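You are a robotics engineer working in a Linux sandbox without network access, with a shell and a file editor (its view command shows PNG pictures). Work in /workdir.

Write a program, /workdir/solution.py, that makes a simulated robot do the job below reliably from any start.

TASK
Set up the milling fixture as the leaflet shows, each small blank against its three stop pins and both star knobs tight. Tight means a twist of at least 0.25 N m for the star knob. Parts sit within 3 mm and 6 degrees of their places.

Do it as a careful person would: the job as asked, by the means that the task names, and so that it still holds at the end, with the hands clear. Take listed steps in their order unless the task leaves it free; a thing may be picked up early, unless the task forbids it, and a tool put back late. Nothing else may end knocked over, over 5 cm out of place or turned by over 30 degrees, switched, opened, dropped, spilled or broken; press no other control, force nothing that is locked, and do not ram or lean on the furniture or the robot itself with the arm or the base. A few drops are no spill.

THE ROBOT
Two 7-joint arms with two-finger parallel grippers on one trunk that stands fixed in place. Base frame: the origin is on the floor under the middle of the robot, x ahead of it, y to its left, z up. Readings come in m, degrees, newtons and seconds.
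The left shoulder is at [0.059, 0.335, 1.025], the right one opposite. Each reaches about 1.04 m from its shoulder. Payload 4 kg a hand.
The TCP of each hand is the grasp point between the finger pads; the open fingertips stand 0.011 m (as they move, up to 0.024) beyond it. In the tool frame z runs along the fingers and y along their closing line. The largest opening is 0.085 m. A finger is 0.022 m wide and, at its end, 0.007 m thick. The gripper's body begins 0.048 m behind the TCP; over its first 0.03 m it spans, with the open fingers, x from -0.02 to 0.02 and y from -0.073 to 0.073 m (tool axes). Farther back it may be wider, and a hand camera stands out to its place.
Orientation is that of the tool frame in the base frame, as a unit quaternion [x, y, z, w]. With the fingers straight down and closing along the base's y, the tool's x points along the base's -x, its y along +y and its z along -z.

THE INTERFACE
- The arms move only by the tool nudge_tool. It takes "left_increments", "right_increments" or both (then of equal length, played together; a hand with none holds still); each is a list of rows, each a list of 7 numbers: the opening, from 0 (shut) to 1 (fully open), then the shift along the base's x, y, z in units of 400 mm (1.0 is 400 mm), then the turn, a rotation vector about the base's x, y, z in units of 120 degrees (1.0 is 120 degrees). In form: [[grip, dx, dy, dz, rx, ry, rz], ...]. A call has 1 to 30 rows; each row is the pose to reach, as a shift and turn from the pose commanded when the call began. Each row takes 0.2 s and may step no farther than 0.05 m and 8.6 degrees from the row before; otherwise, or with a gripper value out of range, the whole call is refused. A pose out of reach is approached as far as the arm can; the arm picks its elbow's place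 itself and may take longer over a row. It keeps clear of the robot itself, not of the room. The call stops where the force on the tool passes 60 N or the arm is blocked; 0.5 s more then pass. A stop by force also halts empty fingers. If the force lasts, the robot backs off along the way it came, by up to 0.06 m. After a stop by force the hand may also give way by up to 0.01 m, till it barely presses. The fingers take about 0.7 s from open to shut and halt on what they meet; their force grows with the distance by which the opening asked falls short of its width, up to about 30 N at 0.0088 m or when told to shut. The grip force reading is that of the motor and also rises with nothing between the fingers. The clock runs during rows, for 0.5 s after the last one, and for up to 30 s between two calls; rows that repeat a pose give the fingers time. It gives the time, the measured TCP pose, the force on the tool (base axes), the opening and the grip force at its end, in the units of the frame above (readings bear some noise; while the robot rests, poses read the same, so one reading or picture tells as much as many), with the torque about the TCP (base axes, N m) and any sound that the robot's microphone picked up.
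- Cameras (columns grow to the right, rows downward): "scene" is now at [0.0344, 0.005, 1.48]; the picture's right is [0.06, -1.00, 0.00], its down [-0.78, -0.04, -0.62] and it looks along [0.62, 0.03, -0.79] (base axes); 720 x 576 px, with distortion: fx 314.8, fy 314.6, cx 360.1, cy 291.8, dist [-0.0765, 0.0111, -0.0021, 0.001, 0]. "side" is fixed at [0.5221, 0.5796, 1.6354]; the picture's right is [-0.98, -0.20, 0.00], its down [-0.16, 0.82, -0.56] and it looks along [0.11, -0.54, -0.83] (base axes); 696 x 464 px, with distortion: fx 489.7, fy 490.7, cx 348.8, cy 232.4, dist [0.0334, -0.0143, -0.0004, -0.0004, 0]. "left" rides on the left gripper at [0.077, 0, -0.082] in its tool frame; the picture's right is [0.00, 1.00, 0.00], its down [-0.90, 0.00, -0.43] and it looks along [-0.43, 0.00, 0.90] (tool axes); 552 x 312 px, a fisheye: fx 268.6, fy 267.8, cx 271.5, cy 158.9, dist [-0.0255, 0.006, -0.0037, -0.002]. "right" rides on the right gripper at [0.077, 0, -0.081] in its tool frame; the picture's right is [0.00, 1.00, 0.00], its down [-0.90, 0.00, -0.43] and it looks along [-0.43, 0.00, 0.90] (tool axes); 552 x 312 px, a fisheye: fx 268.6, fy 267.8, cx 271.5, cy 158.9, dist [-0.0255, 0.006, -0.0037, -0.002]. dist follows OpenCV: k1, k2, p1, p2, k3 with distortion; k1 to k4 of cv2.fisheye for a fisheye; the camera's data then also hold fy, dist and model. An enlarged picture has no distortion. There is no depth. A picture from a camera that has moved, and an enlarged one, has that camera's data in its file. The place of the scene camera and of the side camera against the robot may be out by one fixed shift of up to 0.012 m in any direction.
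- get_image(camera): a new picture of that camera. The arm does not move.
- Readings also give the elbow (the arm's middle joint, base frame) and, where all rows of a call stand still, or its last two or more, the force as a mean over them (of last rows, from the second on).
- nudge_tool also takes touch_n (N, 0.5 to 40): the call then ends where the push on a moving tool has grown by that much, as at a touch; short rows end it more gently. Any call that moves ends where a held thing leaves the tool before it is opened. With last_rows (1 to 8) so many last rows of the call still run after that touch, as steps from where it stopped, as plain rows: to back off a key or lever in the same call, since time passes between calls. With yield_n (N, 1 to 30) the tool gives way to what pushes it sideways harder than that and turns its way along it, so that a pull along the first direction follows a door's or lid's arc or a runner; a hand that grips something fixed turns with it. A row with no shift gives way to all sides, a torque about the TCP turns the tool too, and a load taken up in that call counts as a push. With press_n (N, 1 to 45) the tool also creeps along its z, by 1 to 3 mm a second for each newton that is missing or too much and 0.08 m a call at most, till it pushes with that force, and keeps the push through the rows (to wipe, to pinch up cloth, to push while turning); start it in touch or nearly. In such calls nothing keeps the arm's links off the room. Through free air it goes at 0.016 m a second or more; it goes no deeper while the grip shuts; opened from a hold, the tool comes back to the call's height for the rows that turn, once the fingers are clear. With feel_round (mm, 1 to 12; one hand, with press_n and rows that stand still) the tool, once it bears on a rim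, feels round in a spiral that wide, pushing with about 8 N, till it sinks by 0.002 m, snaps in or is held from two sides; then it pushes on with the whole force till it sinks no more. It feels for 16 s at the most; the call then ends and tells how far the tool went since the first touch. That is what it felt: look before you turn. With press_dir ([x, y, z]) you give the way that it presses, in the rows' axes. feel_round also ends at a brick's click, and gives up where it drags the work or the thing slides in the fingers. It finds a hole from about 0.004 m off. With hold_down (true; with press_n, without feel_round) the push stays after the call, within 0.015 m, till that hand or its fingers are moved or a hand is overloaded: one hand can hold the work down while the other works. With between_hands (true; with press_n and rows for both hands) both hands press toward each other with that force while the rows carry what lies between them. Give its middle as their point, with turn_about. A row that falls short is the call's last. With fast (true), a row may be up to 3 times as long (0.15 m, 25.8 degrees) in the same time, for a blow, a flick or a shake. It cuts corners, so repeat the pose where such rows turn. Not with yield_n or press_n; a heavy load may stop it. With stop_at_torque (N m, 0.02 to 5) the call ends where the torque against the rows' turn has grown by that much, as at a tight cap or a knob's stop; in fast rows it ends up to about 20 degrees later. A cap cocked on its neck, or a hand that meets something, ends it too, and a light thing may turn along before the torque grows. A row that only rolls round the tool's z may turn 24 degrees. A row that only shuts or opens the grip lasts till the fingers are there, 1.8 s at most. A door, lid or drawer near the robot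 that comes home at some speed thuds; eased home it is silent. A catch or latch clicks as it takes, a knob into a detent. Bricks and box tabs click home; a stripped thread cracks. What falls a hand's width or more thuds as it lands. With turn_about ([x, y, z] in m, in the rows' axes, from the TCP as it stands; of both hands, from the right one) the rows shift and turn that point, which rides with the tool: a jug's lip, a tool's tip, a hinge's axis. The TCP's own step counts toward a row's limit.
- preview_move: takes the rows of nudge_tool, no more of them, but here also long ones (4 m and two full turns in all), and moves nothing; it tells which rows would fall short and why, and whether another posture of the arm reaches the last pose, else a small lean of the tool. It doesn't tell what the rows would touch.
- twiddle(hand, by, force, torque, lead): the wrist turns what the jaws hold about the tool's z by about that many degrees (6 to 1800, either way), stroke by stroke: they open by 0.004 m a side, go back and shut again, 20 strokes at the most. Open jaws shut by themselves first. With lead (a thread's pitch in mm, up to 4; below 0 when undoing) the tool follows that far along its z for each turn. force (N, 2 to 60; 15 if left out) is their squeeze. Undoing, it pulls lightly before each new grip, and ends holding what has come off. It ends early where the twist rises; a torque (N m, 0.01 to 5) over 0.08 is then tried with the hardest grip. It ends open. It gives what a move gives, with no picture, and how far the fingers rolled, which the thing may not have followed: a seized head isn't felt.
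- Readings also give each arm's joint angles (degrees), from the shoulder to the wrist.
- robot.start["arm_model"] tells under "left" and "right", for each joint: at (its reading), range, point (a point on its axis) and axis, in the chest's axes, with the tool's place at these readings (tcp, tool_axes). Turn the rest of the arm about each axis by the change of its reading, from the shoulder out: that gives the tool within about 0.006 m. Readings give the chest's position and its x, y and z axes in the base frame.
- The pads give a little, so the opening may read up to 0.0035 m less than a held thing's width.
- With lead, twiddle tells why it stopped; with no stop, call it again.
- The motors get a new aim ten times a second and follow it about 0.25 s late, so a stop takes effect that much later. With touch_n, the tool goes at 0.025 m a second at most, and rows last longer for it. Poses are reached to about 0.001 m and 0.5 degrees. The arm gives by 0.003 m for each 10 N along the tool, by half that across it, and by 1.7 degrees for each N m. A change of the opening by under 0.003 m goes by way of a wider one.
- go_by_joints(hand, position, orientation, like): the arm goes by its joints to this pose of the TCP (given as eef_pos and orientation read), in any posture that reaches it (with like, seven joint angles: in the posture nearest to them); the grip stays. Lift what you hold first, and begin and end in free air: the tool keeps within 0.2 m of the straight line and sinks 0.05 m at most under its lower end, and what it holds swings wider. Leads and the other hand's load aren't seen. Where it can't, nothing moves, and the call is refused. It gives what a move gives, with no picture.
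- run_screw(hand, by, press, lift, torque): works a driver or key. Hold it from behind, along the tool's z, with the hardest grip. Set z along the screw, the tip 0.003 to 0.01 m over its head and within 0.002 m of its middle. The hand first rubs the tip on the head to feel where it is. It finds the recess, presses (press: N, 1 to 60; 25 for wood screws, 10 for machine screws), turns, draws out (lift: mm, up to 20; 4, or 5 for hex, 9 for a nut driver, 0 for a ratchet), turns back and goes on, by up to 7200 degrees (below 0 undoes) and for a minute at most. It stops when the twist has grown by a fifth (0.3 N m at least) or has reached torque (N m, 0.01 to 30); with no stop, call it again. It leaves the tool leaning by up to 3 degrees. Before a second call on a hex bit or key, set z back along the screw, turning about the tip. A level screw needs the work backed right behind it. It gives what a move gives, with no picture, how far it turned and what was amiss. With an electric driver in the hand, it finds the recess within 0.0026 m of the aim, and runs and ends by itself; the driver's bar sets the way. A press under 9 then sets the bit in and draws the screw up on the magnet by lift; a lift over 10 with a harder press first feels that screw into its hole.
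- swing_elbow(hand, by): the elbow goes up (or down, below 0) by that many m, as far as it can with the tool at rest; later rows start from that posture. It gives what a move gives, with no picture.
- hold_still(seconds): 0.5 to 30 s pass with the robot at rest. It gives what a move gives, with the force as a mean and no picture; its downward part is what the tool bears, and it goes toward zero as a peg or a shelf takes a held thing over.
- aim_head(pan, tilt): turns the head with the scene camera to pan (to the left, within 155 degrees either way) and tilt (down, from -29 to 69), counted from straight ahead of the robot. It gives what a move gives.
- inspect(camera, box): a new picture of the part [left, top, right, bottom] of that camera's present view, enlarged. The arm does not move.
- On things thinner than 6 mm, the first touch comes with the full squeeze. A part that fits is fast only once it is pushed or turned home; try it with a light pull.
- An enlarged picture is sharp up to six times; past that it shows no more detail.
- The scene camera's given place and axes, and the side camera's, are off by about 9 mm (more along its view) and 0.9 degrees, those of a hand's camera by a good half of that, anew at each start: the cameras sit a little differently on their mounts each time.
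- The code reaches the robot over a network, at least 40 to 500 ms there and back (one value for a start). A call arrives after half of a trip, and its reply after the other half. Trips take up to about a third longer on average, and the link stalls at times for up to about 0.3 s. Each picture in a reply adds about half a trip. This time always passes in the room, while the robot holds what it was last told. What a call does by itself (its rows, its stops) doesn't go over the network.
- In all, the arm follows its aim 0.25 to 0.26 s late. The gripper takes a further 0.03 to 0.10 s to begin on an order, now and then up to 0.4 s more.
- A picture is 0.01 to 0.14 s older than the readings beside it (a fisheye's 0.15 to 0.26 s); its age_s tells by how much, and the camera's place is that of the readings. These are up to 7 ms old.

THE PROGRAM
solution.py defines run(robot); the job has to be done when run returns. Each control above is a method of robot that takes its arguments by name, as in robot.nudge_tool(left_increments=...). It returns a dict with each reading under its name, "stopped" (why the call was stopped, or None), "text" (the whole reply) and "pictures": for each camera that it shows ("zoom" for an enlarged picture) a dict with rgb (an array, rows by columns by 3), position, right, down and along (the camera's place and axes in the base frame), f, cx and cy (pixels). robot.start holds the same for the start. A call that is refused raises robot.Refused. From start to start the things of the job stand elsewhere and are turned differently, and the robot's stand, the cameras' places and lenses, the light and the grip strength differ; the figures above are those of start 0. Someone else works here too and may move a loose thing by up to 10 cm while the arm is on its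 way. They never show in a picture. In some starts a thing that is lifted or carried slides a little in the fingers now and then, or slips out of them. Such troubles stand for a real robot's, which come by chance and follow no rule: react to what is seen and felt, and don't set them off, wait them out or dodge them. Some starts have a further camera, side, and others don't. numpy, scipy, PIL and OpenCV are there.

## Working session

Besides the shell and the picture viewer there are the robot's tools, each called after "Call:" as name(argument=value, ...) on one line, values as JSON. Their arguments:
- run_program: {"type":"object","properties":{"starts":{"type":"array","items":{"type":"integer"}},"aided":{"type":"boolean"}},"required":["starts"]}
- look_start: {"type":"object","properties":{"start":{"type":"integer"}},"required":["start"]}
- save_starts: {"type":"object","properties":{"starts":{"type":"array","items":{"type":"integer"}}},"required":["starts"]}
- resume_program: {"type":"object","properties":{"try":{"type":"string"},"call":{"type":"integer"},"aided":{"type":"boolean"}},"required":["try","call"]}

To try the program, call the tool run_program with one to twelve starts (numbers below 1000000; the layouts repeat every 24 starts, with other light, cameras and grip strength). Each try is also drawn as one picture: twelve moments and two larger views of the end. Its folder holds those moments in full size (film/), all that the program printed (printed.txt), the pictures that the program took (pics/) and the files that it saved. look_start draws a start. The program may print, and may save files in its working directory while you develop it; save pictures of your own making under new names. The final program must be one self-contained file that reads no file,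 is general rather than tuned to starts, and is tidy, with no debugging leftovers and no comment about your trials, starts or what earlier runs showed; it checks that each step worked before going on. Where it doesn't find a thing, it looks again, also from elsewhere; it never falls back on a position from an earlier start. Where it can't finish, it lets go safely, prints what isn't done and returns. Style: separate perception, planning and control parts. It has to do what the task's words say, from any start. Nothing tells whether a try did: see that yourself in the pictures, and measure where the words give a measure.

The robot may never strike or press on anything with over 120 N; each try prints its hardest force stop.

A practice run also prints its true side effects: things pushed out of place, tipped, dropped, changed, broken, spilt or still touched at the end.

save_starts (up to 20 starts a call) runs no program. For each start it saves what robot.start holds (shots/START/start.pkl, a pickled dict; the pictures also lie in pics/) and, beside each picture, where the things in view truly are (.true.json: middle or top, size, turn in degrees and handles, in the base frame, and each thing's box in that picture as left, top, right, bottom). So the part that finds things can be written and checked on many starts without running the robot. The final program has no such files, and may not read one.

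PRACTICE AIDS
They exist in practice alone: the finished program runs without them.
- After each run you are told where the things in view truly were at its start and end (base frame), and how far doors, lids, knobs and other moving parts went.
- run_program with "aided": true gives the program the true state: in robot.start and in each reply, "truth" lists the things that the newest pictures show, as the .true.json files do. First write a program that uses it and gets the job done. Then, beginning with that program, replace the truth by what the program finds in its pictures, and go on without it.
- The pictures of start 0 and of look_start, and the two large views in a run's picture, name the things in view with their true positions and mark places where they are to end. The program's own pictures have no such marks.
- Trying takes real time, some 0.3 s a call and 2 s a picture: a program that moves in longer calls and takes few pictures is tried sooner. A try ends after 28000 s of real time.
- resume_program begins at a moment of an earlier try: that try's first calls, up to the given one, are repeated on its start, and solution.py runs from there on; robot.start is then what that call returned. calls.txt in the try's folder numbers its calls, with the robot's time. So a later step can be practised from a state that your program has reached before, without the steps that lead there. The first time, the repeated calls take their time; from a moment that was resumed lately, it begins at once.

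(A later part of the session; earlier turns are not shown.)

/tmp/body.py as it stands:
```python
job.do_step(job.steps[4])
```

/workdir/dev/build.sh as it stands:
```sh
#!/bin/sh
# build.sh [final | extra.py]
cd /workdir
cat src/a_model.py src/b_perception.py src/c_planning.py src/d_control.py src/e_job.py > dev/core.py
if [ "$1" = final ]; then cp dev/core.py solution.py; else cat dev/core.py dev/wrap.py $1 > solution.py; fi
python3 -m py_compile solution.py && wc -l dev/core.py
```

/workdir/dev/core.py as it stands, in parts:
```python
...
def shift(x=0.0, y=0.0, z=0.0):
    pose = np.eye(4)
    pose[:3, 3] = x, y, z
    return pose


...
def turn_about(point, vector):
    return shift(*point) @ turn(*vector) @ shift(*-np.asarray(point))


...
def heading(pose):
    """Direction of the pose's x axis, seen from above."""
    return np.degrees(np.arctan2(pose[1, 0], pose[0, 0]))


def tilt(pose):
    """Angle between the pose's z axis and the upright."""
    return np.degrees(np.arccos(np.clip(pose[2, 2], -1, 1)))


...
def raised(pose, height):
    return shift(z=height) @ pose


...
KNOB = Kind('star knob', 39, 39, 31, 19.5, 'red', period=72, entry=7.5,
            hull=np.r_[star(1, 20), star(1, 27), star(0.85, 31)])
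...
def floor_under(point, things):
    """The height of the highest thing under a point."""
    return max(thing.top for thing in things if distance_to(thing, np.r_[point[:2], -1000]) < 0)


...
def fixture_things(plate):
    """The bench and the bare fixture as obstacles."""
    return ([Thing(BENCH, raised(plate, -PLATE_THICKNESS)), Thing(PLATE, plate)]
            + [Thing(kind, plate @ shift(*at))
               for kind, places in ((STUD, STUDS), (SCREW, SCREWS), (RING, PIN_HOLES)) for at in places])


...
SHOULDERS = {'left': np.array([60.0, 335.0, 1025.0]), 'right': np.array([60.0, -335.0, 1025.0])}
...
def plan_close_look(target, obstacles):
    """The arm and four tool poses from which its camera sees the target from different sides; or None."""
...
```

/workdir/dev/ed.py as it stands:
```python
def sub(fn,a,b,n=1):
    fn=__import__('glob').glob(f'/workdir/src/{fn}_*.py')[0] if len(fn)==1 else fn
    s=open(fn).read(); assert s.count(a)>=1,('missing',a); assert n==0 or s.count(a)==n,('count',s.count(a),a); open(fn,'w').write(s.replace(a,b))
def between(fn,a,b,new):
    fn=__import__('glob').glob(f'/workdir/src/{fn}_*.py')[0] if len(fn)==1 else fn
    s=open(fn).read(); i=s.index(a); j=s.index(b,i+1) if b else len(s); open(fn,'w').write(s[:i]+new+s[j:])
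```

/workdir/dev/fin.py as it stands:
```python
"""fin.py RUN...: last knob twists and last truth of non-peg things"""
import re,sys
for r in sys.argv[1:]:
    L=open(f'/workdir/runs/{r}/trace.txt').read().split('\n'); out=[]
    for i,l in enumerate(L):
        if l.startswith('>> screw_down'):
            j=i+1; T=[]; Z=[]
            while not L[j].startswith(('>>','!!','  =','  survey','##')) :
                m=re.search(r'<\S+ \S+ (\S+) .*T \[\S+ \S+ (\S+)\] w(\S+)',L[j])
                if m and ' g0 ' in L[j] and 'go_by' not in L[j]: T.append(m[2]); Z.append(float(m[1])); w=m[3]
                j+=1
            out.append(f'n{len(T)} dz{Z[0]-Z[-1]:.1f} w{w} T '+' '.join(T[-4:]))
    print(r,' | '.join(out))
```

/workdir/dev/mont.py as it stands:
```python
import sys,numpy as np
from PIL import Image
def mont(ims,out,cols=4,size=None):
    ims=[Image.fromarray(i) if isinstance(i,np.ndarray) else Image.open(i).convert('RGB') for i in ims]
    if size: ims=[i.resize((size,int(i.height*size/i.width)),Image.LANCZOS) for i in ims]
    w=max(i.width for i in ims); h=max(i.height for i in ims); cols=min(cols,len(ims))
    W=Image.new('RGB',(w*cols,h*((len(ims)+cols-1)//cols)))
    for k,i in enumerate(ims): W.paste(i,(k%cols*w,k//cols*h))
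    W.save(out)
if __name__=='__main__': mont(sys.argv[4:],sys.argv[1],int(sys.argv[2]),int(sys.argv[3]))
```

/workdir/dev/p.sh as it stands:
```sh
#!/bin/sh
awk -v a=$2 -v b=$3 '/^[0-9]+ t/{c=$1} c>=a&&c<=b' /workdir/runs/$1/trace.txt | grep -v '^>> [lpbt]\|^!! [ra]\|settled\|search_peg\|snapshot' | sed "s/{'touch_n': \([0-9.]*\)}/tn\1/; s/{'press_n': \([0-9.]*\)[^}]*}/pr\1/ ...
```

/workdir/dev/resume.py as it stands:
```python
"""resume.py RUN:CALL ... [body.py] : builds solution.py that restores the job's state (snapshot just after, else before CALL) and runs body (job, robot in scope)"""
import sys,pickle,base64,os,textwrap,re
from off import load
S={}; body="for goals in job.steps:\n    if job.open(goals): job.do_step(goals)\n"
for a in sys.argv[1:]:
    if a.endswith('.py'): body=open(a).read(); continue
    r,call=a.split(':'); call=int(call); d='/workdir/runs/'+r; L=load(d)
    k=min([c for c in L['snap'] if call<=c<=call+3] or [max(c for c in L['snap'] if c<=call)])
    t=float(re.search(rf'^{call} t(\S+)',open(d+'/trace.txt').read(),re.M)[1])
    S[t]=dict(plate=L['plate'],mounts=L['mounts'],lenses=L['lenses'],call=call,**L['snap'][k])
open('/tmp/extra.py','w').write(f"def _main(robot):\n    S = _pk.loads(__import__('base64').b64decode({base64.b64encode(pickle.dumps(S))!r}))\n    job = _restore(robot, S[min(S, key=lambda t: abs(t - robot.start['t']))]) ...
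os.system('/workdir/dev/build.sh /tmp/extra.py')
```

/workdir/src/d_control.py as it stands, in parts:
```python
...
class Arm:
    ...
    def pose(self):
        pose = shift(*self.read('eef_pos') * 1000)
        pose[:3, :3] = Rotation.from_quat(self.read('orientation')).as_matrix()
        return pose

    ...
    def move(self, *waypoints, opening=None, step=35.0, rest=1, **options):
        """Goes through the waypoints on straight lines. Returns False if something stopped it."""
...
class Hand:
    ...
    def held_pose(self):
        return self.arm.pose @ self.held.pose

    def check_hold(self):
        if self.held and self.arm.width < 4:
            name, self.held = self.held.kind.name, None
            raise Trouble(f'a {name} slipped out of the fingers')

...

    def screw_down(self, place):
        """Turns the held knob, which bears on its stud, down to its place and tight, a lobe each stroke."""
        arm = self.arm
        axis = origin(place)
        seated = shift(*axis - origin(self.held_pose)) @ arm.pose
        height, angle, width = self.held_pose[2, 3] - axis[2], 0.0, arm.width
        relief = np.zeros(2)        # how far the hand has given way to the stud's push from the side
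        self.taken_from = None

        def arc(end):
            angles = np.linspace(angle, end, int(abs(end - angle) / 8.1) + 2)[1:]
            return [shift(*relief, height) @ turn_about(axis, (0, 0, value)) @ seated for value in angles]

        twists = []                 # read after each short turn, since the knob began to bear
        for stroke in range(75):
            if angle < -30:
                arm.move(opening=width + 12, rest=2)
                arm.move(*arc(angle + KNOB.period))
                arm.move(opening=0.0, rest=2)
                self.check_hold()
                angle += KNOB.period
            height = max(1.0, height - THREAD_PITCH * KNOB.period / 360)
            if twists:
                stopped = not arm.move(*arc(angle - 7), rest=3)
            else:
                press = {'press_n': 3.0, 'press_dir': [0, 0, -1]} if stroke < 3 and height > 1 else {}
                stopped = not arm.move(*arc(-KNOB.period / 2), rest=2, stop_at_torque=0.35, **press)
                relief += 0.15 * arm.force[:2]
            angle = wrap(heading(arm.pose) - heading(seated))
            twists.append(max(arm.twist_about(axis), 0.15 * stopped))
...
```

```bash
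cd /workdir; cat src/c_planning.py
```

```text
# ======================================================================================================
# Planning: viewpoints, grips, reach and paths
# ======================================================================================================

SHOULDERS = {'left': np.array([60.0, 335.0, 1025.0]), 'right': np.array([60.0, -335.0, 1025.0])}
WRIST_ON_TOOL = np.array([0.0, 0.0, -309.5])
WRIST_REACH = 290.0, 728.0
FREE_AIR = 1000.0               # a height at which a hand is far above everything on the bench
PARKED = {'left': shift(500, 450, FREE_AIR) @ leaning(15, 15), 'right': shift(500, -450, FREE_AIR) @ leaning(-15, 15)}
PARKED_JOINTS = [-15.0, 13.0, 0.0, 102.0, 0.0, 50.0, 0.0]
LEAST_CLEARANCE = 1.5
ALL_ROUND = tuple(range(0, 360, 15))


def inward(side):
    """The sign of the azimuths that point from this arm's side toward the middle."""
    return -1 if side == 'left' else 1


def rising_over(height, obstacles):
    return [thing for thing in obstacles if thing.top > height + 1.0]


def strain(side, tool):
    """How awkward a tool pose is for an arm; infinite where it is out of reach."""
    wrist = apply(tool, WRIST_ON_TOOL) - SHOULDERS[side]
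    twist = abs(wrap(heading(tool) - np.degrees(np.arctan2(wrist[1], wrist[0]))))
    cramp = WRIST_REACH[0] - np.linalg.norm(wrist)
    stretch = max(np.linalg.norm(wrist), np.linalg.norm(wrist + [0, 0, 60])) - WRIST_REACH[1]
    if cramp > 0 or stretch > 0 or twist > 115:
        return np.inf
    across = inward(side) * wrist[1] - 350
    return (twist / 70) ** 2 + max(0.0, 2 + cramp / 30, 1 + stretch / 25) + max(0.0, across / 100)


def pose_cost(side, tool, opening, obstacles):
    """The strain of a tool pose, plus a price for coming near to things."""
    cost = strain(side, tool)
    if np.isfinite(cost):
        room = clearance(apply(tool, gripper_points(opening)), obstacles, 9.0)
        cost += np.inf if room < LEAST_CLEARANCE else 0.1 * (9 - room) ** 2
    return cost


def halfway(start, end):
    """The tool pose between two others. It faces the front, as the wrist cannot turn through the back."""
    leans = [turn(z=-heading(pose)) @ shift(*-origin(pose)) @ pose for pose in (start, end)]
    return shift(*(origin(start) + origin(end)) / 2) @ turn(z=(heading(start) + heading(end)) / 2) @ blend(*leans, 0.5)


def plan_path(start, end, points, obstacles):
    """Waypoints up, across and down, as low as keeps these points of the tool's frame well clear."""
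    offset, rotation = difference(start, end)
    shares = np.linspace(0, 1, int(np.linalg.norm(offset) / 24 + np.linalg.norm(rotation) / 20) + 2)
    lowest = min(start[2, 3], end[2, 3])
    for level in np.arange(lowest, lowest + 200, 10):
        first, last = (raised(pose, max(0.0, level - pose[2, 3])) for pose in (start, end))
        middle = halfway(first, last)
        if all(clearance(apply(blend(middle, pose, share), points), obstacles, 15.0) > 14
               for pose in (first, last) for share in shares):
            break
    return [first, middle, last, end]


# ---- Viewpoints of the hand cameras ------------------------------------------------------------------

OPEN_TO_LOOK = 80


def viewing_pose(target, azimuth, lean, distance):
    """The tool pose at which the hand camera looks straight at the target."""
    return shift(*target) @ leaning(azimuth, lean) @ shift(*-(CAMERA_ON_TOOL + distance * CAMERA_AXIS))


def calibration_poses(side, plate):
    """Views of the plate that differ enough to tell every error of the camera's mount apart."""
    return [viewing_pose(origin(plate) + [ahead, inward(side) * across, 0], inward(side) * azimuth, lean, distance)
            for azimuth, lean, distance, ahead, across in
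            [(0, 25, 260, 15, -70), (80, 30, 235, 0, 10), (25, 10, 235, -40, 0), (10, 28, 260, 15, 70),
             (-30, 33, 240, 15, 0), (20, 40, 240, 25, 0)]]


def overview_poses(side, plate):
    """Views down on this arm's half of the bench, each with the point that it looks at."""
    targets = [origin(plate) + [ahead, -inward(side) * outward, -PLATE_THICKNESS]
               for ahead, outward in [(-120, 300), (90, 300), (70, 60), (-120, 60)]]
    return [(viewing_pose(target, 0, 35, 370), target) for target in targets]


def plan_close_look(target, obstacles):
    """The arm and four tool poses from which its camera sees the target from different sides; or None."""
    for slant, distance in itertools.product((0.65, 0.3), (175, 205, 240, 280)):
        choices = []
        for side, lean, azimuth in itertools.product(SHOULDERS, (20, 32, 44), (-30, 0, 30)):
            poses = [viewing_pose(target, azimuth, lean + more, distance) @ shift(y=aside * slant * distance)
                     for aside, more in ((-1, 5), (0, 30), (1, 5), (0, 0))]
            cost = sum(pose_cost(side, pose, OPEN_TO_LOOK, obstacles) for pose in poses)
            choices.append((cost + lean / 30, side, poses))
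        cost, side, poses = min(choices, key=lambda choice: choice[0])
        if cost < 7:
            return side, poses
    return None


# ---- Parts that stand as they should -------------------------------------------------------------------

@dataclass(frozen=True)
class Grasp:
    """One way in which the fingers take a part."""
    width: float                # between the pads
    low: float                  # height of the pads' lowest corner over the part's underside
    ahead: float                # how far the fingertips stand ahead of the part's middle
    azimuths: tuple             # choices for the tool's heading, in the part's frame
    price: float = 0.0
    aside: float = 0.0          # from the part's middle to the middle between the pads

    @property
    def drop(self):
        """How high over its place the part is let go, where the pads reach below it."""
        return max(0.0, 1.2 - self.low)

    def grip(self, azimuth, lean):
        """The tool's pose in the part's frame."""
        height = self.low + PAD_HALF_WIDTH * abs(np.sin(np.radians(lean)))
        tips = shift(self.ahead if lean >= 0 else -self.ahead, self.aside, height)
        return turn(z=azimuth) @ tips @ leaning(0, lean) @ shift(z=-fingertip(self.width))


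GRASPS = {BUTTON: [Grasp(16, 1.3, 5.5, ALL_ROUND)],
          PIN: [Grasp(12, 10, 5, ALL_ROUND)],
          BLANK: [Grasp(44, 4, ahead, (0, 180), price) for ahead, price in ((6, 0), (12, 0.5), (0, 1))],
          CLAMP: [Grasp(24, 2.5, ahead, (0, 180), price) for ahead, price in ((4, 0), (-8, 0.5))],
          WASHER: [Grasp(26, -3, 4, ALL_ROUND), Grasp(26, 0.8, 7, ALL_ROUND, 8)],
          # A lobe faces a hollow, so the middle between the pads is off the knob's axis.
          KNOB: [Grasp(36, 13, 4, tuple(range(first, 360, 72)), aside=aside)
                 for first, aside in ((18, -1.4), (54, 1.4))]}
LEANS = (22, 15, 29, 36, 43)
LEAST_PLAY = 7                  # how much wider than a part the fingers open round it


@dataclass
class Transfer:
    """A part's way from where it lies to where it is set down."""
    side: str
    part: Thing
    grip: np.ndarray            # the tool's pose in the part's frame
    width: float                # between the pads
    target: np.ndarray          # the part's pose as it is let go
    cost: float
    play: int = LEAST_PLAY

    @property
    def opening(self):
        return self.width + self.play


def widened(transfer, others):
    """The transfer with the fingers as wide open round the part as its neighbours allow."""
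    points = apply(transfer.part.pose @ transfer.grip, gripper_points(transfer.opening))
    room = clearance(points, rising_over(points[:, 2].min() - 1, others))
    return replace(transfer, play=transfer.play + round(np.clip(room - 3.5, 0, 9)))


def without(part, things):
    return [thing for thing in things if thing is not part]


def plan_transfer(parts, goal, obstacles):
    """The easiest way to bring one of the parts to the goal, or None if there is none."""
    def easiest(side, grasp, lean, pose, others):
        others = rising_over(pose[2, 3] + min(grasp.low - 1, 0), others)
        return min((pose_cost(side, pose @ grasp.grip(azimuth, lean), grasp.width + LEAST_PLAY, others), azimuth)
                   for azimuth in grasp.azimuths)

    round_goal = [thing for thing in obstacles if thing not in parts or distance_to(thing, origin(goal.pose)) > 0]
    best, least = None, np.inf
    for grasp, lean, side in itertools.product(GRASPS[goal.kind], LEANS, SHOULDERS):
        free_to_turn = replace(grasp, azimuths=ALL_ROUND) if goal.kind is KNOB else grasp
        target = raised(goal.pose, grasp.drop)
        cost, at_goal = easiest(side, free_to_turn, lean, target, round_goal)
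        cost += ((lean - LEANS[0]) / 12) ** 2 + grasp.price
        for part in parts if cost < least else []:
            more, at_part = easiest(side, grasp, lean, part.pose, without(part, obstacles))
            if cost + more < least:
                least = cost + more
                best = Transfer(side, part, grasp.grip(at_part, lean), grasp.width,
                                target @ turn(z=at_goal - at_part), least)
    return best and widened(best, without(best.part, obstacles))


def ways_out(points, distance, others):
    """The level shifts that bring these points no nearer to anything, those into most room first."""
    for offset in sorted(circle(distance, 0, 18), key=lambda offset: -clearance(points + offset, others)):
        rooms = [clearance(points + share * offset, others) for share in np.linspace(0, 1, 12)]
        if min(rooms) > min(rooms[0] - 0.2, 4):
            yield offset


def plan_slide(part, offset, point, width, others, pushed=None):
    """The easiest way to move the lowest corner of the fingertips from a point by an offset, or None.

    If a thing is to be pushed, the fingers begin clear of it and then run well into it."""
    best, least = None, np.inf
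    for side, azimuth, lean in itertools.product(SHOULDERS, range(-90, 91, 30), (15, 29, 43, 55)):
        tool = shift(*point) @ Grasp(width, 0, PAD_HALF_WIDTH * np.cos(np.radians(lean)), ()).grip(azimuth, lean)
        way = [shift(*share * offset) @ tool for share in np.linspace(0, 1, 5)]
        cost = lean / 30
        for pose in way:
            cost += pose_cost(side, pose, width, others) / 2 if cost < least else 0
        if cost < least and pushed:
            gaps = [clearance(apply(pose, gripper_points(width)), [pushed]) for pose in way]
            cost += 0 if gaps[0] > 0 and min(gaps) < -3.5 else np.inf
        if cost < least:
            least = cost
            best = Transfer(side, part, inverse(part.pose) @ tool, width, shift(*offset) @ part.pose, cost, play=0)
    return best


def plan_drag(parts, goal, obstacles):
    """How the fingertips, pressed on a part that cannot be gripped, slide it to where it can; or None."""
    for distance, part in itertools.product((25, 45, 70, 100), parts):
        others = rising_over(part.pose[2, 3], without(part, obstacles))
        for offset in ways_out(part.points(), distance, others):
            moved = Thing(part.kind, shift(*offset) @ part.pose)
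            if clearance(moved.points(), others) > 15 and plan_transfer([moved], goal, without(part, obstacles)):
                transfer = plan_slide(part, offset, apply(part.pose, [0, 0, part.kind.height]), 10, others)
                if transfer:
                    return transfer
    return None


# ---- Parts that have fallen ------------------------------------------------------------------------------
# The pose of a fallen part keeps its y axis level. The hand takes it leaning back and sets it down
# leaning forward, or the other way round, which stands it up.

LEANS_AT_FALLEN = (20, 5, 40, -15, -30, 60)
AHEAD_OF_FALLEN = (-7.7, -5.5, -3, 0.5, 3, 5.5, 8, 12, 16)
HIGHEST_RELEASE = 6.5           # a peg that is let go this high over its place is in its hole and drops home


def lowest_pad_corner(tool, width):
    return apply(tool, [(x, 0, fingertip(width)) for x in (-PAD_HALF_WIDTH, PAD_HALF_WIDTH)])[:, 2].min()


def floor_of(part, obstacles):
    """The height down to which the fingers go beside a fallen part."""
    middle, head = part.surface().mean(axis=0), apply(part.pose, [0, 0, part.kind.height / 2])
    return max(floor_under(middle, obstacles), head[2] - max(9, 0.4 * part.kind.length))


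def hold_depth(tool, width, contacts):
    """How far the best of the points of contact lies inside the edge of the pads."""
    x, _, z = apply(inverse(tool), contacts).T
    return np.minimum(PAD_HALF_WIDTH - np.abs(x), fingertip(width) - z).max()


def holds_on_fallen(part, others):
    """The ways in which a fallen part can lie between the pads: (pose, grasp, points of contact, play)."""
    kind, level = part.kind, abs(tilt(part.pose) - 90) < 10
    sides = Grasp(kind.width, 1, 0, (0, 180))
    axis = np.outer(kind.height / 2 + np.linspace(-1, 1, 7) * min(0.35 * kind.height, 10), [0, 0, 1])
    for roll in ALL_ROUND[::2] if abs(part.pose[2, 2]) > 0.99 else [0]:
        yield part.pose @ turn(z=roll), sides, apply(part.pose, axis), LEAST_PLAY
    if level and kind in (BUTTON, PIN):
        ends = Grasp(kind.height + kind.shank, 1, 0, (90, 270), price=3)
        yield part.pose, ends, apply(part.pose, [(0, 0, (kind.height - kind.shank) / 2)]), LEAST_PLAY
    # Pads that shut askew on a lying pin turn it into line.
    for skew in (-35, 35) if level and kind is PIN else ():
        pose = turn_about(apply(part.pose, axis.mean(axis=0)), (0, 0, skew)) @ part.pose
        if clearance(Thing(kind, pose).surface(), others) > 1:
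            yield pose, replace(sides, price=2.5), apply(pose, axis), LEAST_PLAY + 16


def grips_on_fallen(part, obstacles):
    """The ways to take a fallen part, as transfers that have no target yet."""
    floor = floor_of(part, obstacles)
    others = rising_over(floor, obstacles)
    for pose, grasp, contacts, play in holds_on_fallen(part, others):
        frame = shift(*contacts.mean(axis=0)[:2], floor) @ turn(z=heading(pose @ turn(z=90)) - 90)
        for azimuth, lean, ahead in itertools.product(grasp.azimuths, LEANS_AT_FALLEN, AHEAD_OF_FALLEN):
            tool = frame @ replace(grasp, ahead=ahead).grip(azimuth, lean)
            depth = hold_depth(tool, grasp.width, contacts)
            for side in SHOULDERS if depth > 2.5 else []:
                cost = (pose_cost(side, tool, grasp.width + play, others) + grasp.price + max(0, 5.5 - depth)
                        + abs(lean - 20) / 30 + abs(ahead - 5.5) / 10)
                if np.isfinite(cost):
                    yield Transfer(side, Thing(part.kind, pose), inverse(pose) @ tool, grasp.width, None, cost, play)


def plan_regrip(part, targets, obstacles):
    """The easiest way to bring a fallen part to one of the targets, given as (price, pose, height of its floor)."""
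    best, least = None, np.inf
    for transfer in sorted(grips_on_fallen(part, obstacles), key=lambda transfer: transfer.cost):
        for price, pose, floor in targets:
            tool = pose @ transfer.grip
            lean = np.degrees(np.arctan2(tool[2, 0], -tool[2, 2]))
            if transfer.cost + price > least or abs(tool[2, 1]) > 0.15 or not -32 < lean < 62:
                continue
            lift = max(0.0, floor + 1 - lowest_pad_corner(tool, transfer.width))
            cost = pose_cost(transfer.side, raised(tool, lift), transfer.width + LEAST_PLAY,
                             rising_over(floor, obstacles))
            cost += transfer.cost + price + 0.3 * lift
            if cost < least and lift < HIGHEST_RELEASE:
                best, least = replace(transfer, target=raised(pose, lift), cost=cost), cost
    return best and widened(best, obstacles)


def plan_setting_down(part, angle, plate, obstacles):
    """How to set a fallen part at this tilt on a free spot of the bench, where it is easy to take; or None."""
    kind, bench = part.kind, plate[2, 3] - PLATE_THICKNESS
    others = rising_over(bench, obstacles)
    points = Thing(kind, turn(y=angle)).surface()
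    resting = shift(-points[:, 0].mean(), 0, -points[:, 2].min()) @ turn(y=angle)
    radius = np.ptp(points[:, 0]) / 2
    spots = [np.r_[plate[:2, 3] + [x, y], bench] for x in range(-150, 76, 25) for y in range(-400, 401, 25)]
    rooms = [clearance(spot[None], others, radius + 55) - radius for spot in spots]
    next_lean = min(LEANS_AT_FALLEN) if angle and kind.shank else LEANS[0]
    next_grip = Grasp(kind.width, 1, 0, ()).grip(0, next_lean)
    targets = []
    for side, yaw in itertools.product(SHOULDERS, ALL_ROUND):
        next_yaw = yaw if next_lean < 0 else wrap(yaw, 180)
        choices = [(pose_cost(side, shift(*spot) @ turn(z=next_yaw) @ next_grip, 50, others) + (55 - room) / 15,
                    shift(*spot) @ turn(z=yaw) @ resting, bench) for spot, room in zip(spots, rooms) if room > 20]
        targets += sorted(choices, key=lambda choice: choice[0])[:12:3]
    return plan_regrip(part, [target for target in targets if target[0] < 6], obstacles)


def plan_rescue(part, holes, plate, obstacles):
    """How to put a fallen part as it should stand, or else on its side so that this can be done next; or None."""
    transfer = None
    if part.kind in (BUTTON, PIN):
        targets = [(0, hole @ turn(z=yaw), hole[2, 3]) for hole in holes for yaw in ALL_ROUND]
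        transfer = plan_regrip(part, targets, obstacles)
    elif part.kind.shank:
        transfer = plan_setting_down(part, 0, plate, obstacles)
    return transfer or plan_setting_down(part, np.clip(tilt(part.pose), *part.kind.lying), plate, obstacles)


def plan_sweep(part, plate, obstacles):
    """How the shut fingers push a fallen part out of a corner where it cannot be gripped; or None."""
    floor, box = floor_of(part, obstacles), bounds(part)
    others = rising_over(floor, obstacles)
    middle = np.r_[box.pose[:2, 3], floor + 2]
    for push in (35, 20, 10):
        for offset in ways_out(part.surface(), push, others):
            ahead, across = offset / push, np.cross(offset / push, [0, 0, 1])
            extent = ((middle - part.surface()) @ ahead).max()
            if floor > plate[2, 3] - 1 and ahead[0] > 0:
                continue                # it might roll off the far side of the plate and out of reach
            for gap, aside in itertools.product((7, 14, 24), (0, 7, -7, 13, -13)):
                behind = middle - (extent + gap) * ahead + aside * across
                transfer = plan_slide(part, (push + gap) * ahead, behind, 0, others, box)
                if transfer:
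                    return transfer
    return None
```

```bash
cd /workdir/dev; ./p.sh 034_start127 794 816 190;  ./p.sh 034_start127 898 925 170; python3 - <<'E'
from off import *
plate=shift(725,40,765)
obs=fixture_things(plate)
print('   ',*[f'{y:4d}' for y in range(-430,511,60)])
for x in range(460,1061,50):
    row=[]
    for y in range(-430,511,60):
        p=np.array([x,y,floor_under([x,y],obs)+6.])
        r=plan_close_look(p,obs)
        row.append('   '+(r[0][0] if r else '.'))
    print(x,*row)
E
```

```text
794 l n4 g0 d[ 0.1 0. -9.1] tn4.0 <689.9 43.4 864.2 h-30.0 t22.0> F [-0.5 -0.2 -1.3] T [0.03, 0.03, 0.04] w36.1/26 
795 l n2 g0 d[0. 1.1 0.9] <689.8 43.4 864.2 h-30.0 t22.0> F [ 0.6 -1.6 -1.9] T [-0.02, -0.03, 0.01] w36.1/26 
796 l n2 g0 d[0.1 1.1 0.9] <690.6 45.4 867.2 h-30.0 t22.1> F [-0.3 0.2 -0.6] T [0.02, -0.03, 0.0] w36.1/26 
797 l n2 g0 d[-0.5 -0.5 -1.5] <690.6 46.1 865.3 h-29.8 t22.0> F [ 0.1 -0.3 -1.3] T [-0.01, 0.01, 0.01] w36.1/26 
798 l n7 g0 d[ 0. 0. -10.5] tn5.0 <690.1 44.1 864.8 h-30.2 t22.0> F [ 0.2 -2.4 -0.8] T [-0.04, 0.01, -0.02] w36.1/27 STOP touch 
 = lower 815.70 -> 10.00 0.0s
>> screw_down <693.5 41.1 815.7 h-0.1 t0.0>
799 l n7 g0 d[ 2.7 2. -0.3] {'stop_at_torque': 0.35, 'press_n': 3.0, 'press_dir': [0, 0, -1]} <692.2 44.6 864.4 h-66.6 t22.4> F [-0.5 -5.3 1.9] T [0.0, 0.0, 0.01] w36.1/27 
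800 l n2 g48 d[0. 0. 0.] <692.2 44.5 864.5 h-66.6 t22.4> F [-0.2 -0.2 0.1] T [-0.02, -0.01, 0.02] w48.3/0 
801 l n10 g48 d[-4.4 -4.9 0. ] <688.4 43.6 862.5 h5.4 t22.2> F [-0.5 0.2 0. ] T [-0.02, -0.03, 0.0] w48.3/0 
802 l n2 g0 d[0. 0. 0.] <688.5 40.8 863.2 h5.4 t22.3> F [ 1. -2. -0.1] T [-0.01, 0.01, -0.01] w35.8/27 
803 l n11 g0 d[4.3 3.7 0. ] {'stop_at_torque': 0.35, 'press_n': 3.0, 'press_dir': [0, 0, -1]} <692.5 44.4 863.0 h-66.3 t22.2> F [-0.4 -3.1 3.2] T [0.06, 0.0, 0.05] w35.8/27 
804 l n2 g48 d[0. 0. 0.] <692.5 44.3 863.0 h-66.3 t22.1> F [ 0.3 -0.3 -0.3] T [0.02, -0.03, -0.01] w48.2/0 
805 l n10 g48 d[-4.4 -4.6 0. ] <690.1 42.4 859.2 h5.6 t22.1> F [-0.3 0.5 -0.2] T [0.01, -0.01, -0.04] w48.2/0 
806 l n2 g0 d[0. 0. 0.] <690.2 41.0 860.2 h5.6 t22.2> F [ 0.1 -1.6 0.5] T [-0.05, -0.01, -0.02] w35.7/26 
807 l n11 g0 d[2.6 2.5 4.7] {'stop_at_torque': 0.35, 'press_n': 3.0, 'press_dir': [0, 0, -1]} <692.8 42.9 859.8 h-66.3 t22.1> F [ 0.8 -3. 3.8] T [0.03, 0.09, 0.03] w35.7/27 
808 l n2 g48 d[0. 0. 0.] <692.8 42.9 859.8 h-66.3 t22.1> F [-0.1 -0. 0.3] T [-0.03, 0.0, -0.03] w48.5/0 
809 l n10 g48 d[-4.2 -4.6 0. ] <688.8 40.8 857.1 h5.6 t22.1> F [-0.3 -0.7 0.2] T [-0.02, -0.02, -0.01] w48.5/0 
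810 l n2 g0 d[0. 0. 0.] <688.9 40.8 857.6 h5.6 t22.1> F [0.1 0.2 0.2] T [0.03, 0.0, -0.03] w36.0/26 
811 l n11 g0 d[4. 3.6 6.5] {'stop_at_torque': 0.35} <692.4 43.9 857.6 h-66.3 t21.6> F [ -0.9 0.9 -12.7] T [0.17, 0.14, -0.02] w36.0/27 
812 l n2 g48 d[0. 0. 0.] <692.8 44.1 858.3 h-66.2 t21.5> F [-0.9 0.4 -1.2] T [0.04, -0.02, -0.02] w48.9/0 
813 l n10 g48 d[-4.5 -4. 0. ] <687.7 40.1 863.8 h5.8 t21.9> F [-0.4 -0.5 -0.4] T [0.01, -0.05, 0.0] w48.9/0 
814 l n2 g0 d[0. 0. 0.] <687.5 40.5 864.1 h5.9 t22.0> F [-0.7 1.3 0.6] T [0.03, 0.01, 0.0] w36.2/26 
815 l n11 g0 d[ 4.4 4.2 -0.3] {'stop_at_torque': 0.35} <691.9 45.1 864.1 h-66.2 t21.7> F [-1.1 3. 1.4] T [0.02, 0.03, -0.03] w36.2/26 
816 l n2 g48 d[0. 0. 0.] <692.2 44.4 863.0 h-66.4 t21.6> F [-0.4 0.5 0.6] T [-0.01, -0.01, -0.02] w48.1/0 

898 l n2 g0 d[0. 0. 0.] <687.5 40.8 858.2 h5.7 t21.9> F [ 0.5 -1.6 1.1] T [-0.01, 0.04, 0.07] w35.6/26 
899 l n11 g0 d[ 4.3 3.9 -0.4] {'stop_at_torque': 0.35} <689.6 44.9 858.0 h-42.3 t22.3> F [ 0. -1. 1.1] T [0.01, -0.01, -0.19] w35.6/27 STOP the torque grew by the amount 
 truth small blank [0.726, -0.005, 0.786] yaw -90.0 tilt 0 
900 l n4 g0 d[ 0.4 -0.3 -1.3] <690.4 44.9 858.2 h-48.3 t21.9> F [-0.9 1.1 0.7] T [0.09, 0.05, 0.28] w35.6/27 
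901 l n4 g0 d[ 0.4 0.2 -0.5] <690.7 45.4 858.2 h-54.5 t21.8> F [-1.5 2. 0.2] T [0.04, 0.02, 0.4] w35.6/27 
902 l n4 g0 d[ 0.5 0.1 -0.3] <691.5 45.0 858.1 h-60.4 t22.3> F [0.8 2.3 0.7] T [0.03, 0.05, 0.45] w35.9/27 
903 l n2 g48 d[0. 0. 0.] <691.0 43.7 857.0 h-61.4 t22.3> F [0. 0.2 0.4] T [0.02, -0.02, 0.0] w48.8/0 
904 l n11 g48 d[-4. -4.6 0. ] <687.0 40.6 857.4 h11.9 t22.2> F [-0.2 0.1 0.7] T [-0.01, -0.01, -0.03] w48.8/0 
905 l n2 g0 d[0. 0. 0.] <687.0 40.0 857.8 h11.9 t22.3> F [ 0.5 -1.4 0.9] T [0.19, 0.0, 0.0] w36.2/27 
906 l n4 g0 d[ 0.1 0.6 -0.5] <687.4 40.3 857.5 h5.7 t22.2> F [ 3.2 -3.2 0.7] T [-0.15, -0.12, 0.3] w36.7/27 
907 l n4 g0 d[0.1 0.5 0. ] <687.4 40.4 857.3 h-0.5 t22.4> F [ 1.4 -2.9 1.9] T [-0.03, -0.05, 0.21] w36.7/27 
908 l n4 g0 d[0.2 0.5 0. ] <688.2 40.8 857.0 h-6.8 t22.1> F [ 2.6 -4.1 1. ] T [0.05, -0.03, 0.22] w36.7/27 
909 l n4 g0 d[0.3 0.5 0. ] <686.4 41.0 857.1 h-13.1 t22.2> F [-0. -3.6 1.1] T [0.08, -0.08, 0.31] w36.5/27 
910 l n4 g0 d[0.3 0.5 0. ] <686.9 41.1 856.9 h-19.7 t22.2> F [ 0.2 -4.2 2.2] T [-0.19, 0.0, 0.2] w36.5/27 
911 l n4 g0 d[0.4 0.5 0. ] <686.0 42.2 856.7 h-25.4 t22.0> F [-3.4 -2.4 1.9] T [-0.01, -0.04, 0.45] w36.5/27 
912 l n4 g0 d[0.4 0.4 0. ] <686.8 43.1 856.7 h-31.2 t22.0> F [-2.9 -1.7 2.9] T [-0.14, 0.05, 0.38] w36.8/27 
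913 l n4 g0 d[0.4 0.3 0. ] <687.9 43.5 856.1 h-37.2 t21.9> F [-1.7 -1.6 1.9] T [-0.16, 0.14, 0.21] w37.1/27 
914 l n4 g0 d[0.4 0.3 0. ] <689.5 43.7 856.2 h-43.5 t22.2> F [-0.5 -2.3 0.4] T [-0.14, 0.07, 0.21] w37.1/27 
915 l n4 g0 d[ 0.5 0.4 -0.1] <690.1 44.6 856.0 h-50.1 t21.9> F [ 0.7 -0.1 0.1] T [0.07, -0.01, 0.07] w36.9/27 
916 l n4 g0 d[ 0.6 0.2 -0. ] <690.4 45.6 856.4 h-56.7 t21.8> F [2. 2.4 0.1] T [0.05, -0.07, 0.19] w35.4/27 
917 l n4 g0 d[0.6 0.1 0. ] <691.5 45.6 856.2 h-62.7 t21.8> F [2. 2.2 0.4] T [0.0, 0.04, 0.44] w35.4/26 
918 l n3 g42 d[0. 0. 0.] <690.1 44.1 855.8 h-63.8 t21.8> F [0.1 0.4 0.2] T [0.03, -0.03, 0.02] w42.3/0 
919 l n6 g42 d[ 0. 0. 46.] <688.9 43.0 902.7 h-63.8 t21.8> F [ 0.1 -0.1 0.2] T [-0.02, 0.02, 0.0] w42.3/0 
920 l n16 g42 d[-190.9 405.3 98.1] <499.6 448.8 1003.2 h15.2 t14.8> F [-0.4 0.1 0.1] T [0.02, -0.01, 0.01] w42.3/0 q [-15, 12, 0, 102, 0, 50, 0] 
 survey (view6, view7) rack<666.9 338.4 740.2 h86.9 t0.0> rack<597.2 -205.0 740.2 h80.9 t0.0> washer tray<581.0 35.2 740.2 h59.1 t0.0> thick washer<566.2 10.3 752.2 h59.1
 = locate view8 star knob<693.5 41.1 815.7 h-0.1 t0.0> 3.00 -> (<693.5 41.0 815.7 h26.8 t0.0>, 1.00) 0.0s

    -430 -370 -310 -250 -190 -130  -70  -10   50  110  170  230  290  350  410  470
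460    .    .    .    l    l    l    l    l    r    r    r    r    .    .    .    .
510    r    .    .    l    l    l    l    r    r    r    r    r    r    .    l    l
560    r    r    r    r    l    l    l    l    r    r    r    l    l    l    l    l
610    r    r    r    r    r    r    l    l    r    l    l    l    l    l    l    l
660    r    r    r    r    r    r    r    r    l    l    l    l    l    l    l    l
710    r    r    r    r    r    r    r    r    l    l    l    l    l    l    l    l
760    r    r    r    r    r    r    r    l    r    l    l    l    l    l    l    l
810    r    r    r    r    r    r    r    r    r    l    l    l    l    l    l    l
860    r    r    r    r    r    r    r    r    l    l    l    l    l    l    l    l
910    r    r    r    r    r    r    r    r    l    l    l    l    l    l    l    l
960    r    r    r    r    r    r    r    r    l    l    l    l    l    l    l    l
1010    r    r    r    r    r    r    r    r    l    l    l    l    l    l    l    l
1060    r    r    r    r    .    .    .    .    .    .    .    l    l    l    l    l
```

```bash
cd /workdir/dev; python3 - <<'E'
from ed import *
sub('d',"""        def arc(end):
            angles = np.linspace(angle, end, int(abs(end - angle) / 8.1) + 2)[1:]
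            return [shift(*relief, height) @ turn_about(axis, (0, 0, value)) @ seated for value in angles]
""","""        def stance(at):
            return shift(*relief, height) @ turn_about(axis, (0, 0, at)) @ seated

        def arc(end):
            return map(stance, np.linspace(angle, end, int(abs(end - angle) / 8.1) + 2)[1:])
""")
sub('d',"""                arm.move(opening=width + 12, rest=2)
                arm.move(*arc(angle + KNOB.period))
                arm.move(opening=0.0, rest=2)
                self.check_hold()
                angle += KNOB.period
""","""                self.regrip(*arc(angle + KNOB.period))
                angle += KNOB.period
""")
sub('d',"""        height, angle, width = self.held_pose[2, 3] - axis[2], 0.0, arm.width
""","""        height, angle = self.held_pose[2, 3] - axis[2], 0.0
""")
sub('d',"""    def screw_down(self, place):""","""    def regrip(self, *waypoints):
        \"\"\"Opens the fingers round the held knob, goes through the waypoints and shuts them again.\"\"\"
        arm = self.arm
        arm.move(opening=KNOB.width + 9, rest=2)
        arm.move(*waypoints)
        if arm.pose[2, 3] < waypoints[-1][2, 3] - 2:        # pressing lowers the robot's own aim
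            arm.aim = raised(arm.aim, arm.pose[2, 3] - arm.aim[2, 3])
            arm.move(waypoints[-1])
        arm.move(opening=0.0, rest=2)
        self.check_hold()

    def screw_down(self, place):""")
sub('c',"itertools.product(SHOULDERS, (20, 32, 44), (-30, 0, 30)):","itertools.product(SHOULDERS, (5, 20, 32, 44), range(-60, 61, 30)):")
sub('c',"choices.append((cost + lean / 30, side, poses))","choices.append((cost + abs(lean - 15) / 30, side, poses))")
E
./build.sh; python3 - <<'E'
from off import *
import time
plate=shift(725,40,765)
obs=fixture_things(plate)
print('   ',*[f'{y:7d}' for y in range(-430,511,60)])
t=time.time()
for x in (410,460,510,560,710,1010,1060):
    row=[]
    for y in range(-430,511,60):
        p=np.array([x,y,floor_under([x,y],obs)+6.])
        r=plan_close_look(p,obs)
        row.append(f'{r[0][0]}{heading(r[1][3]):3.0f}/{180-tilt(r[1][3]):2.0f}' if r else '      .')
    print(x,*row)
print(time.time()-t)
E
grep -n "truth stop pin" ../runs/033_start123/trace.txt | tail -8; cat mc.py
```

```text
1923 dev/core.py
       -430    -370    -310    -250    -190    -130     -70     -10      50     110     170     230     290     350     410     470
410 l-60/44 l-60/32 l-60/32 l-60/32 l-60/20 l-60/ 5 l-60/ 5 r  0/ 5 r 60/ 5 r 60/ 5 r 60/20 r 60/32 r 60/32 r 60/32 r 60/44 l-30/ 5
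460 r 30/ 5 l-60/32 l-60/32 l-60/32 l-60/32 l-60/20 l-60/ 5 l-60/ 5 r 60/ 5 r 60/20 r 60/20 r 60/32 r 60/32 r 60/32 l 60/ 5 l 60/ 5
510 r 30/ 5 r 30/ 5 l-60/32 l-60/32 l-60/32 l-60/20 l-60/20 l-60/ 5 r 60/ 5 r 60/20 r 60/32 r 60/32 r 60/32 l 60/ 5 l-30/ 5 l 60/ 5
560 r-30/ 5 r 30/ 5 r-30/ 5 r 30/ 5 l-60/32 l-60/20 r 30/ 5 r 30/ 5 l-30/ 5 r 60/20 l  0/ 5 r 60/32 l 30/ 5 l-30/ 5 l-30/ 5 l  0/ 5
710 r  0/20 r  0/20 r  0/20 r  0/20 r  0/20 r 30/20 r 30/20 r 30/20 l-30/20 l-30/20 l  0/20 l  0/20 l  0/20 l  0/20 l  0/20 l  0/20
1010 r  0/44 r  0/44 r  0/44 r  0/44 r  0/44 r  0/44 r 30/44 r 30/44 l-30/44 l-30/44 l  0/44 l  0/44 l  0/44 l  0/44 l  0/44 l  0/44
1060 r  0/44 r  0/44 r  0/44 r  0/44       .       .       .       .       .       .       . l  0/44 l  0/44 l  0/44 l  0/44 l  0/44
5.675992250442505
566:      truth stop pin [0.579, -0.359, 0.76] yaw -90.0 tilt 90 
568:      truth stop pin [0.578, -0.361, 0.76] yaw -90.0 tilt 90 
573:      truth stop pin [0.58, -0.359, 0.746] yaw -90.0 tilt 90 
606:      truth stop pin [0.578, -0.359, 0.765] yaw -91.0 tilt 90 
608:      truth stop pin [0.686, -0.03, 0.797] yaw -95.0 tilt 0 
610:      truth stop pin [0.688, -0.032, 0.788] yaw -95.0 tilt 0 
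616:      truth stop pin [0.69, -0.032, 0.782] yaw -95.0 tilt 0 
618:      truth stop pin [0.689, -0.032, 0.773] yaw -95.0 tilt 0 
from off import *
import time
from collections import Counter
rng=np.random.default_rng(int(sys.argv[1])); C=Counter(); N=int(sys.argv[2])
for r in sys.argv[3:]:
    L=load('../runs/'+r); i=[i for i in range(12,17) if L['views'][i][3]=='scene'==L['views'][i+1][3]][-1]
    plate=L['plate']; loose0=Survey([view(L,i,False),view(L,i+1,False)],plate).things; steps=leaflet_steps(plate)
    for n in range(N):
        s=int(rng.random()<0.3); kind=(BUTTON,PIN)[s]; k=rng.integers(6)
        pegs=[t for t in loose0 if t.kind is kind]; rng.shuffle(pegs)
        loose=[t for t in loose0 if t not in pegs[:k+1] and not (s and t.kind is BUTTON)]; placed=steps[0]*s+steps[s][:k]; goals=steps[s][k:]
        ob=fixture_things(plate)+loose+placed
        def at(p,yaw,down):
            fl=floor_under(p,ob)
            pose=shift(*p[:2],fl+kind.height)@turn(y=180) if down else shift(*p[:2],fl+kind.width/2)@turn(z=yaw)@turn(y=90)@shift(z=-0.3*kind.height)
            pts=apply(pose,np.concatenate([circle(kind.width/2,z,12) for z in np.linspace(0,kind.height,6)]+[circle(4.9,z,12) for z in (-5,-11)]))
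            return Thing(kind,pose) if clearance(pts,rising_over(fl,ob))>0 and fl<plate[2,3]+1 else None
        while True:
            u=rng.random(); p=origin(pegs[k].pose)*u+origin(goals[0].pose)*(1-u)+rng.normal(0,15,3); yaw=rng.uniform(0,360); down=not s and rng.random()<0.25
            peg=at(p,yaw,down)
            if peg: break
        for _ in range(0 if down else int(rng.exponential(35))):
            p=p+apply(turn(z=yaw),[0,1,0]); q=at(p,yaw,down)
            if q: peg=q
            elif floor_under(p,ob)>peg.pose[2,3]-9: break
        holes=[h for h in holes_in([t for t in loose if t.kind is RACK])+[g.pose for g in goals] if floor_under(origin(h),ob)<h[2,3]+2]
        t0=time.time(); look=plan_close_look(origin(peg.pose),ob)
        sl=look and round(np.linalg.norm(origin(look[1][0])-origin(look[1][2]))/2)
        T=plan_rescue(peg,holes,plate,ob); res=T and ('stand' if tilt(T.target)<1 else 'lay'+('_end' if T.width>20 else ''))+('_skew' if T.play>20 else '')
        if not T: T=plan_sweep(peg,plate,ob); res='sweep'
        if not T: res='none'
        C[kind.name,res]+=1; C['look',sl]+=1; dt=time.time()-t0
        if res in('sweep','none') or dt>8 or not look: print(r,kind.name,f(peg.pose),res,T and (T.side,f(peg.pose@T.grip),difference(peg.pose,T.target)[0][:2],round(T.cost,1)),f'{dt:.1f}s',sl,flush=True)
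print(sorted(C.items(),key=str))
```

```bash
cd /workdir/dev; python3 - <<'E'
from ed import *
sub('c',"itertools.product(SHOULDERS, (5, 20, 32, 44), range(-60, 61, 30)):","itertools.product(SHOULDERS, (20, 32, 44), azimuths):")
sub('c',"choices.append((cost + abs(lean - 15) / 30, side, poses))","choices.append((cost + lean / 30, side, poses))")
sub('c',"for slant, distance in itertools.product((0.65, 0.3), (175, 205, 240, 280)):","for azimuths, slant, distance in itertools.product(((-30, 0, 30), (-60, 60)), (0.65, 0.3), (175, 205, 240, 280)):")
E
./build.sh; python3 - <<'E'
from off import *
import time
plate=shift(725,40,765)
obs=fixture_things(plate)
print('   ',*[f'{y:7d}' for y in range(-430,511,60)])
t=time.time()
for x in (410,460,510,560):
    row=[]
    for y in range(-430,511,60):
        p=np.array([x,y,floor_under([x,y],obs)+6.])
        r=plan_close_look(p,obs)
        row.append(f'{r[0][0]}{heading(r[1][3]):3.0f}/{180-tilt(r[1][3]):2.0f}' if r else '      .')
    print(x,*row)
E
grep -n "snapshot" ../runs/033_start123/trace.txt | awk -F: '$1>440 && $1<640'; sed -n '620,629p' ../runs/033_start123/trace.txt | cut -c1-200
```

```text
1923 dev/core.py
       -430    -370    -310    -250    -190    -130     -70     -10      50     110     170     230     290     350     410     470
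410 l-60/44 l-60/32 l-60/32 l-30/44 l-30/32 l-30/20 l  0/20 l  0/20 r  0/20 r 30/20 r 30/32 r 30/32 r 60/32 r 60/32 r 60/44       .
460 l-60/44 l-60/32 l-60/32 l-30/32 l-30/32 l-30/20 l-30/20 l  0/20 r  0/20 r 30/20 r 30/32 r 30/32 r 60/32 r 60/32 r 60/44       .
510 r 30/20 l-60/32 l-60/32 l-30/32 l-30/32 l-30/32 l-30/20 r  0/20 r 30/20 r 30/20 r 30/32 r 30/32 r 30/44 r 60/32 l-30/20 l-30/20
560 r 30/20 r 30/20 r-30/20 r-30/20 l-30/32 l-30/32 l-30/20 l-30/20 r 30/20 r 30/32 r 30/32 l 30/20 l 30/20 l-30/20 l-30/20 l-30/20
453:## snapshot 243 6 4
476:## snapshot 253 10 0
513:## snapshot 287 10 0
537:## snapshot 298 10 0
582:## snapshot 324 10 0
626:## snapshot 348 11 0
343 t661.3 r  n3 g19 d[0. 0. 0.]  <671.0 -43.0 789.1 h30.1 t60.0> F [-0.1 -0.   0.5] T [0.01, -0.01, 0.02] w18.9/0   
344 t663.3 r  n6 g19 d[ 0.   0.  43.5]  <671.1 -43.6 832.2 h30.1 t60.0> F [-0.2  0.1 -0.2] T [0.02, -0.01, 0.01] w18.9/0   
  = rescue  stop pin<570.7 -358.5 745.7 h-0.3 t90.0> [2] -> True 0.6s
>> take_stock [2]
345 t667.2 r  n16 g19 d[-171.1 -406.9  166.7]  <499.9 -450.3 999.9 h-15.0 t15.0> F [-0.5 -0.8  0.8] T [0.01, -0.01, 0.0] w18.9/0 q [-5, 12, 12, 103, -4, 49, 4]  
  survey (view82, view83) rack<571.5 -206.4 739.7 h94.4 t0.0> rack<604.1 310.5 739.7 h101.8 t0.0> star knob<577.7 -64.7 739.7 h-26.5 t0.0> star knob<608.6 164.6 739.7 h-11.4 t0.0> bridge clamp<736.8 -
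## snapshot 348 11 0
>> advance [1]
>> search_fallen stop pin
  = spot_fallen view82 stop pin <724.6 39.8 764.7 h0.0 t0.0> [51] -> ([ 537.4 -326.   745.7]) 0.1s
```

```bash
cd /workdir/dev; python3 resume.py 033_start123:345
```

```text
1923 dev/core.py
```

Call:
resume_program(try="033_start123", call=345, aided=true)

```text
start 123: the program ran to its end; ended at 1711 s after 544 calls; force stops 0; side effects: none; picture: runs/035_start123/film.png
truly, at the start (base frame, m): rest button middle [0.572, 0.35, 0.759], turned -78.0 degrees; rest button middle [0.581, 0.305, 0.759], turned -78.0 degrees; rest button middle [0.591, 0.26, 0.759], turned -78.0 degrees; rest button middle [0.617, 0.359, 0.759], turned -78.0 degrees; rest button middle [0.627, 0.314, 0.759], turned -78.0 degrees; rest button middle [0.636, 0.269, 0.759], turned -78.0 degrees; stop pin middle [0.545, -0.161, 0.767], turned -86.0 degrees; stop pin middle [0.549, -0.206, 0.767], turned -86.0 degrees; stop pin middle [0.552, -0.252, 0.767], turned -86.0 degrees; stop pin middle [0.591, -0.157, 0.767], turned -86.0 degrees; stop pin middle [0.594, -0.203, 0.767], turned -86.0 degrees; stop pin middle [0.598, -0.249, 0.767], turned -86.0 degrees; small blank middle [0.773, 0.219, 0.75], turned -108.0 degrees; bridge clamp middle [0.796, 0.354, 0.747], turned -11.0 degrees; thick washer middle [0.609, 0.07, 0.754], turned -97.0 degrees; small blank middle [0.798, -0.132, 0.75], turned -99.0 degrees
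truly, at the end (base frame, m): rest button middle [0.723, 0.094, 0.764], turned -106.0 degrees; rest button middle [0.755, 0.0, 0.764], turned -60.0 degrees; rest button middle [0.755, 0.08, 0.764], turned -107.0 degrees; rest button middle [0.689, 0.08, 0.764], turned -73.0 degrees; rest button middle [0.723, -0.014, 0.764], turned -61.0 degrees; rest button middle [0.689, 0.0, 0.764], turned -60.0 degrees; stop pin middle [0.781, 0.084, 0.773], turned -59.0 degrees; stop pin middle [0.781, -0.004, 0.773], turned -76.0 degrees; stop pin middle [0.759, -0.033, 0.773], turned 56.0 degrees; stop pin middle [0.759, 0.112, 0.773], turned -59.0 degrees; stop pin middle [0.689, -0.033, 0.773], turned -95.0 degrees; stop pin middle [0.689, 0.112, 0.773], turned -44.0 degrees; small blank middle [0.725, 0.084, 0.786], turned -90.0 degrees; bridge clamp middle [0.758, 0.039, 0.803], turned -90.0 degrees; thick washer middle [0.757, 0.039, 0.812], turned -120.0 degrees; small blank middle [0.725, -0.005, 0.786], turned -90.0 degrees
Trying again, as a stop pin slipped out of the fingers.
Trying again, as the small blank does not lie snug against its pins.
real 854s cpu 36s
```

```bash
cd /workdir/dev; python3 ev.py 035_start123 | cut -c1-220 | head -40; python3 fin.py 035_start123; ./build.sh
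```

```text
===== 035_start123
356 v2 (P<1031 452 786 h-3 t66> m83)
374 v9 (P<535 -334 745 h87 t90> m09)
374    rescu r gh0.0 gt60.0 w12 <590 260 758 h56 t0> c5.51
399 v16 (P<589 260 757 h-162 t0> m21)
399    rescu l gh0.0 gt20.0 w12 <582 306 758 h-3 t0> c0.01
411 feel <577.8 307.4 796.9 h-3.0 t20.5> F [-0.7  0.   6.8] T [0.0, -0.01, 0.02] w11.9/31  STOP it sank and bears again, or is held from two sides ['the left tool went since the first touch: [-0.0024, 0.0016, -0.012]']
426 Trouble a stop pin slipped out of the fingers
437 v28 (P<581 308 758 h174 t0> m06)
449 feel <752.5 -31.7 800.7 h0.5 t22.4> F [-0.6 -0.2  6.3] T [-0.03, -0.01, 0.01] w11.4/31  STOP it sank and bears again, or is held from two sides ['the left tool went since the first touch: [-0.0035, 0.001, -0.0115]']
487 Trouble the small blank does not lie snug against its pins
035_start123 n1 dz0.0 w35.5/31 T -0.01 | n1 dz0.0 w35.9/31 T -0.01
1923 dev/core.py
```

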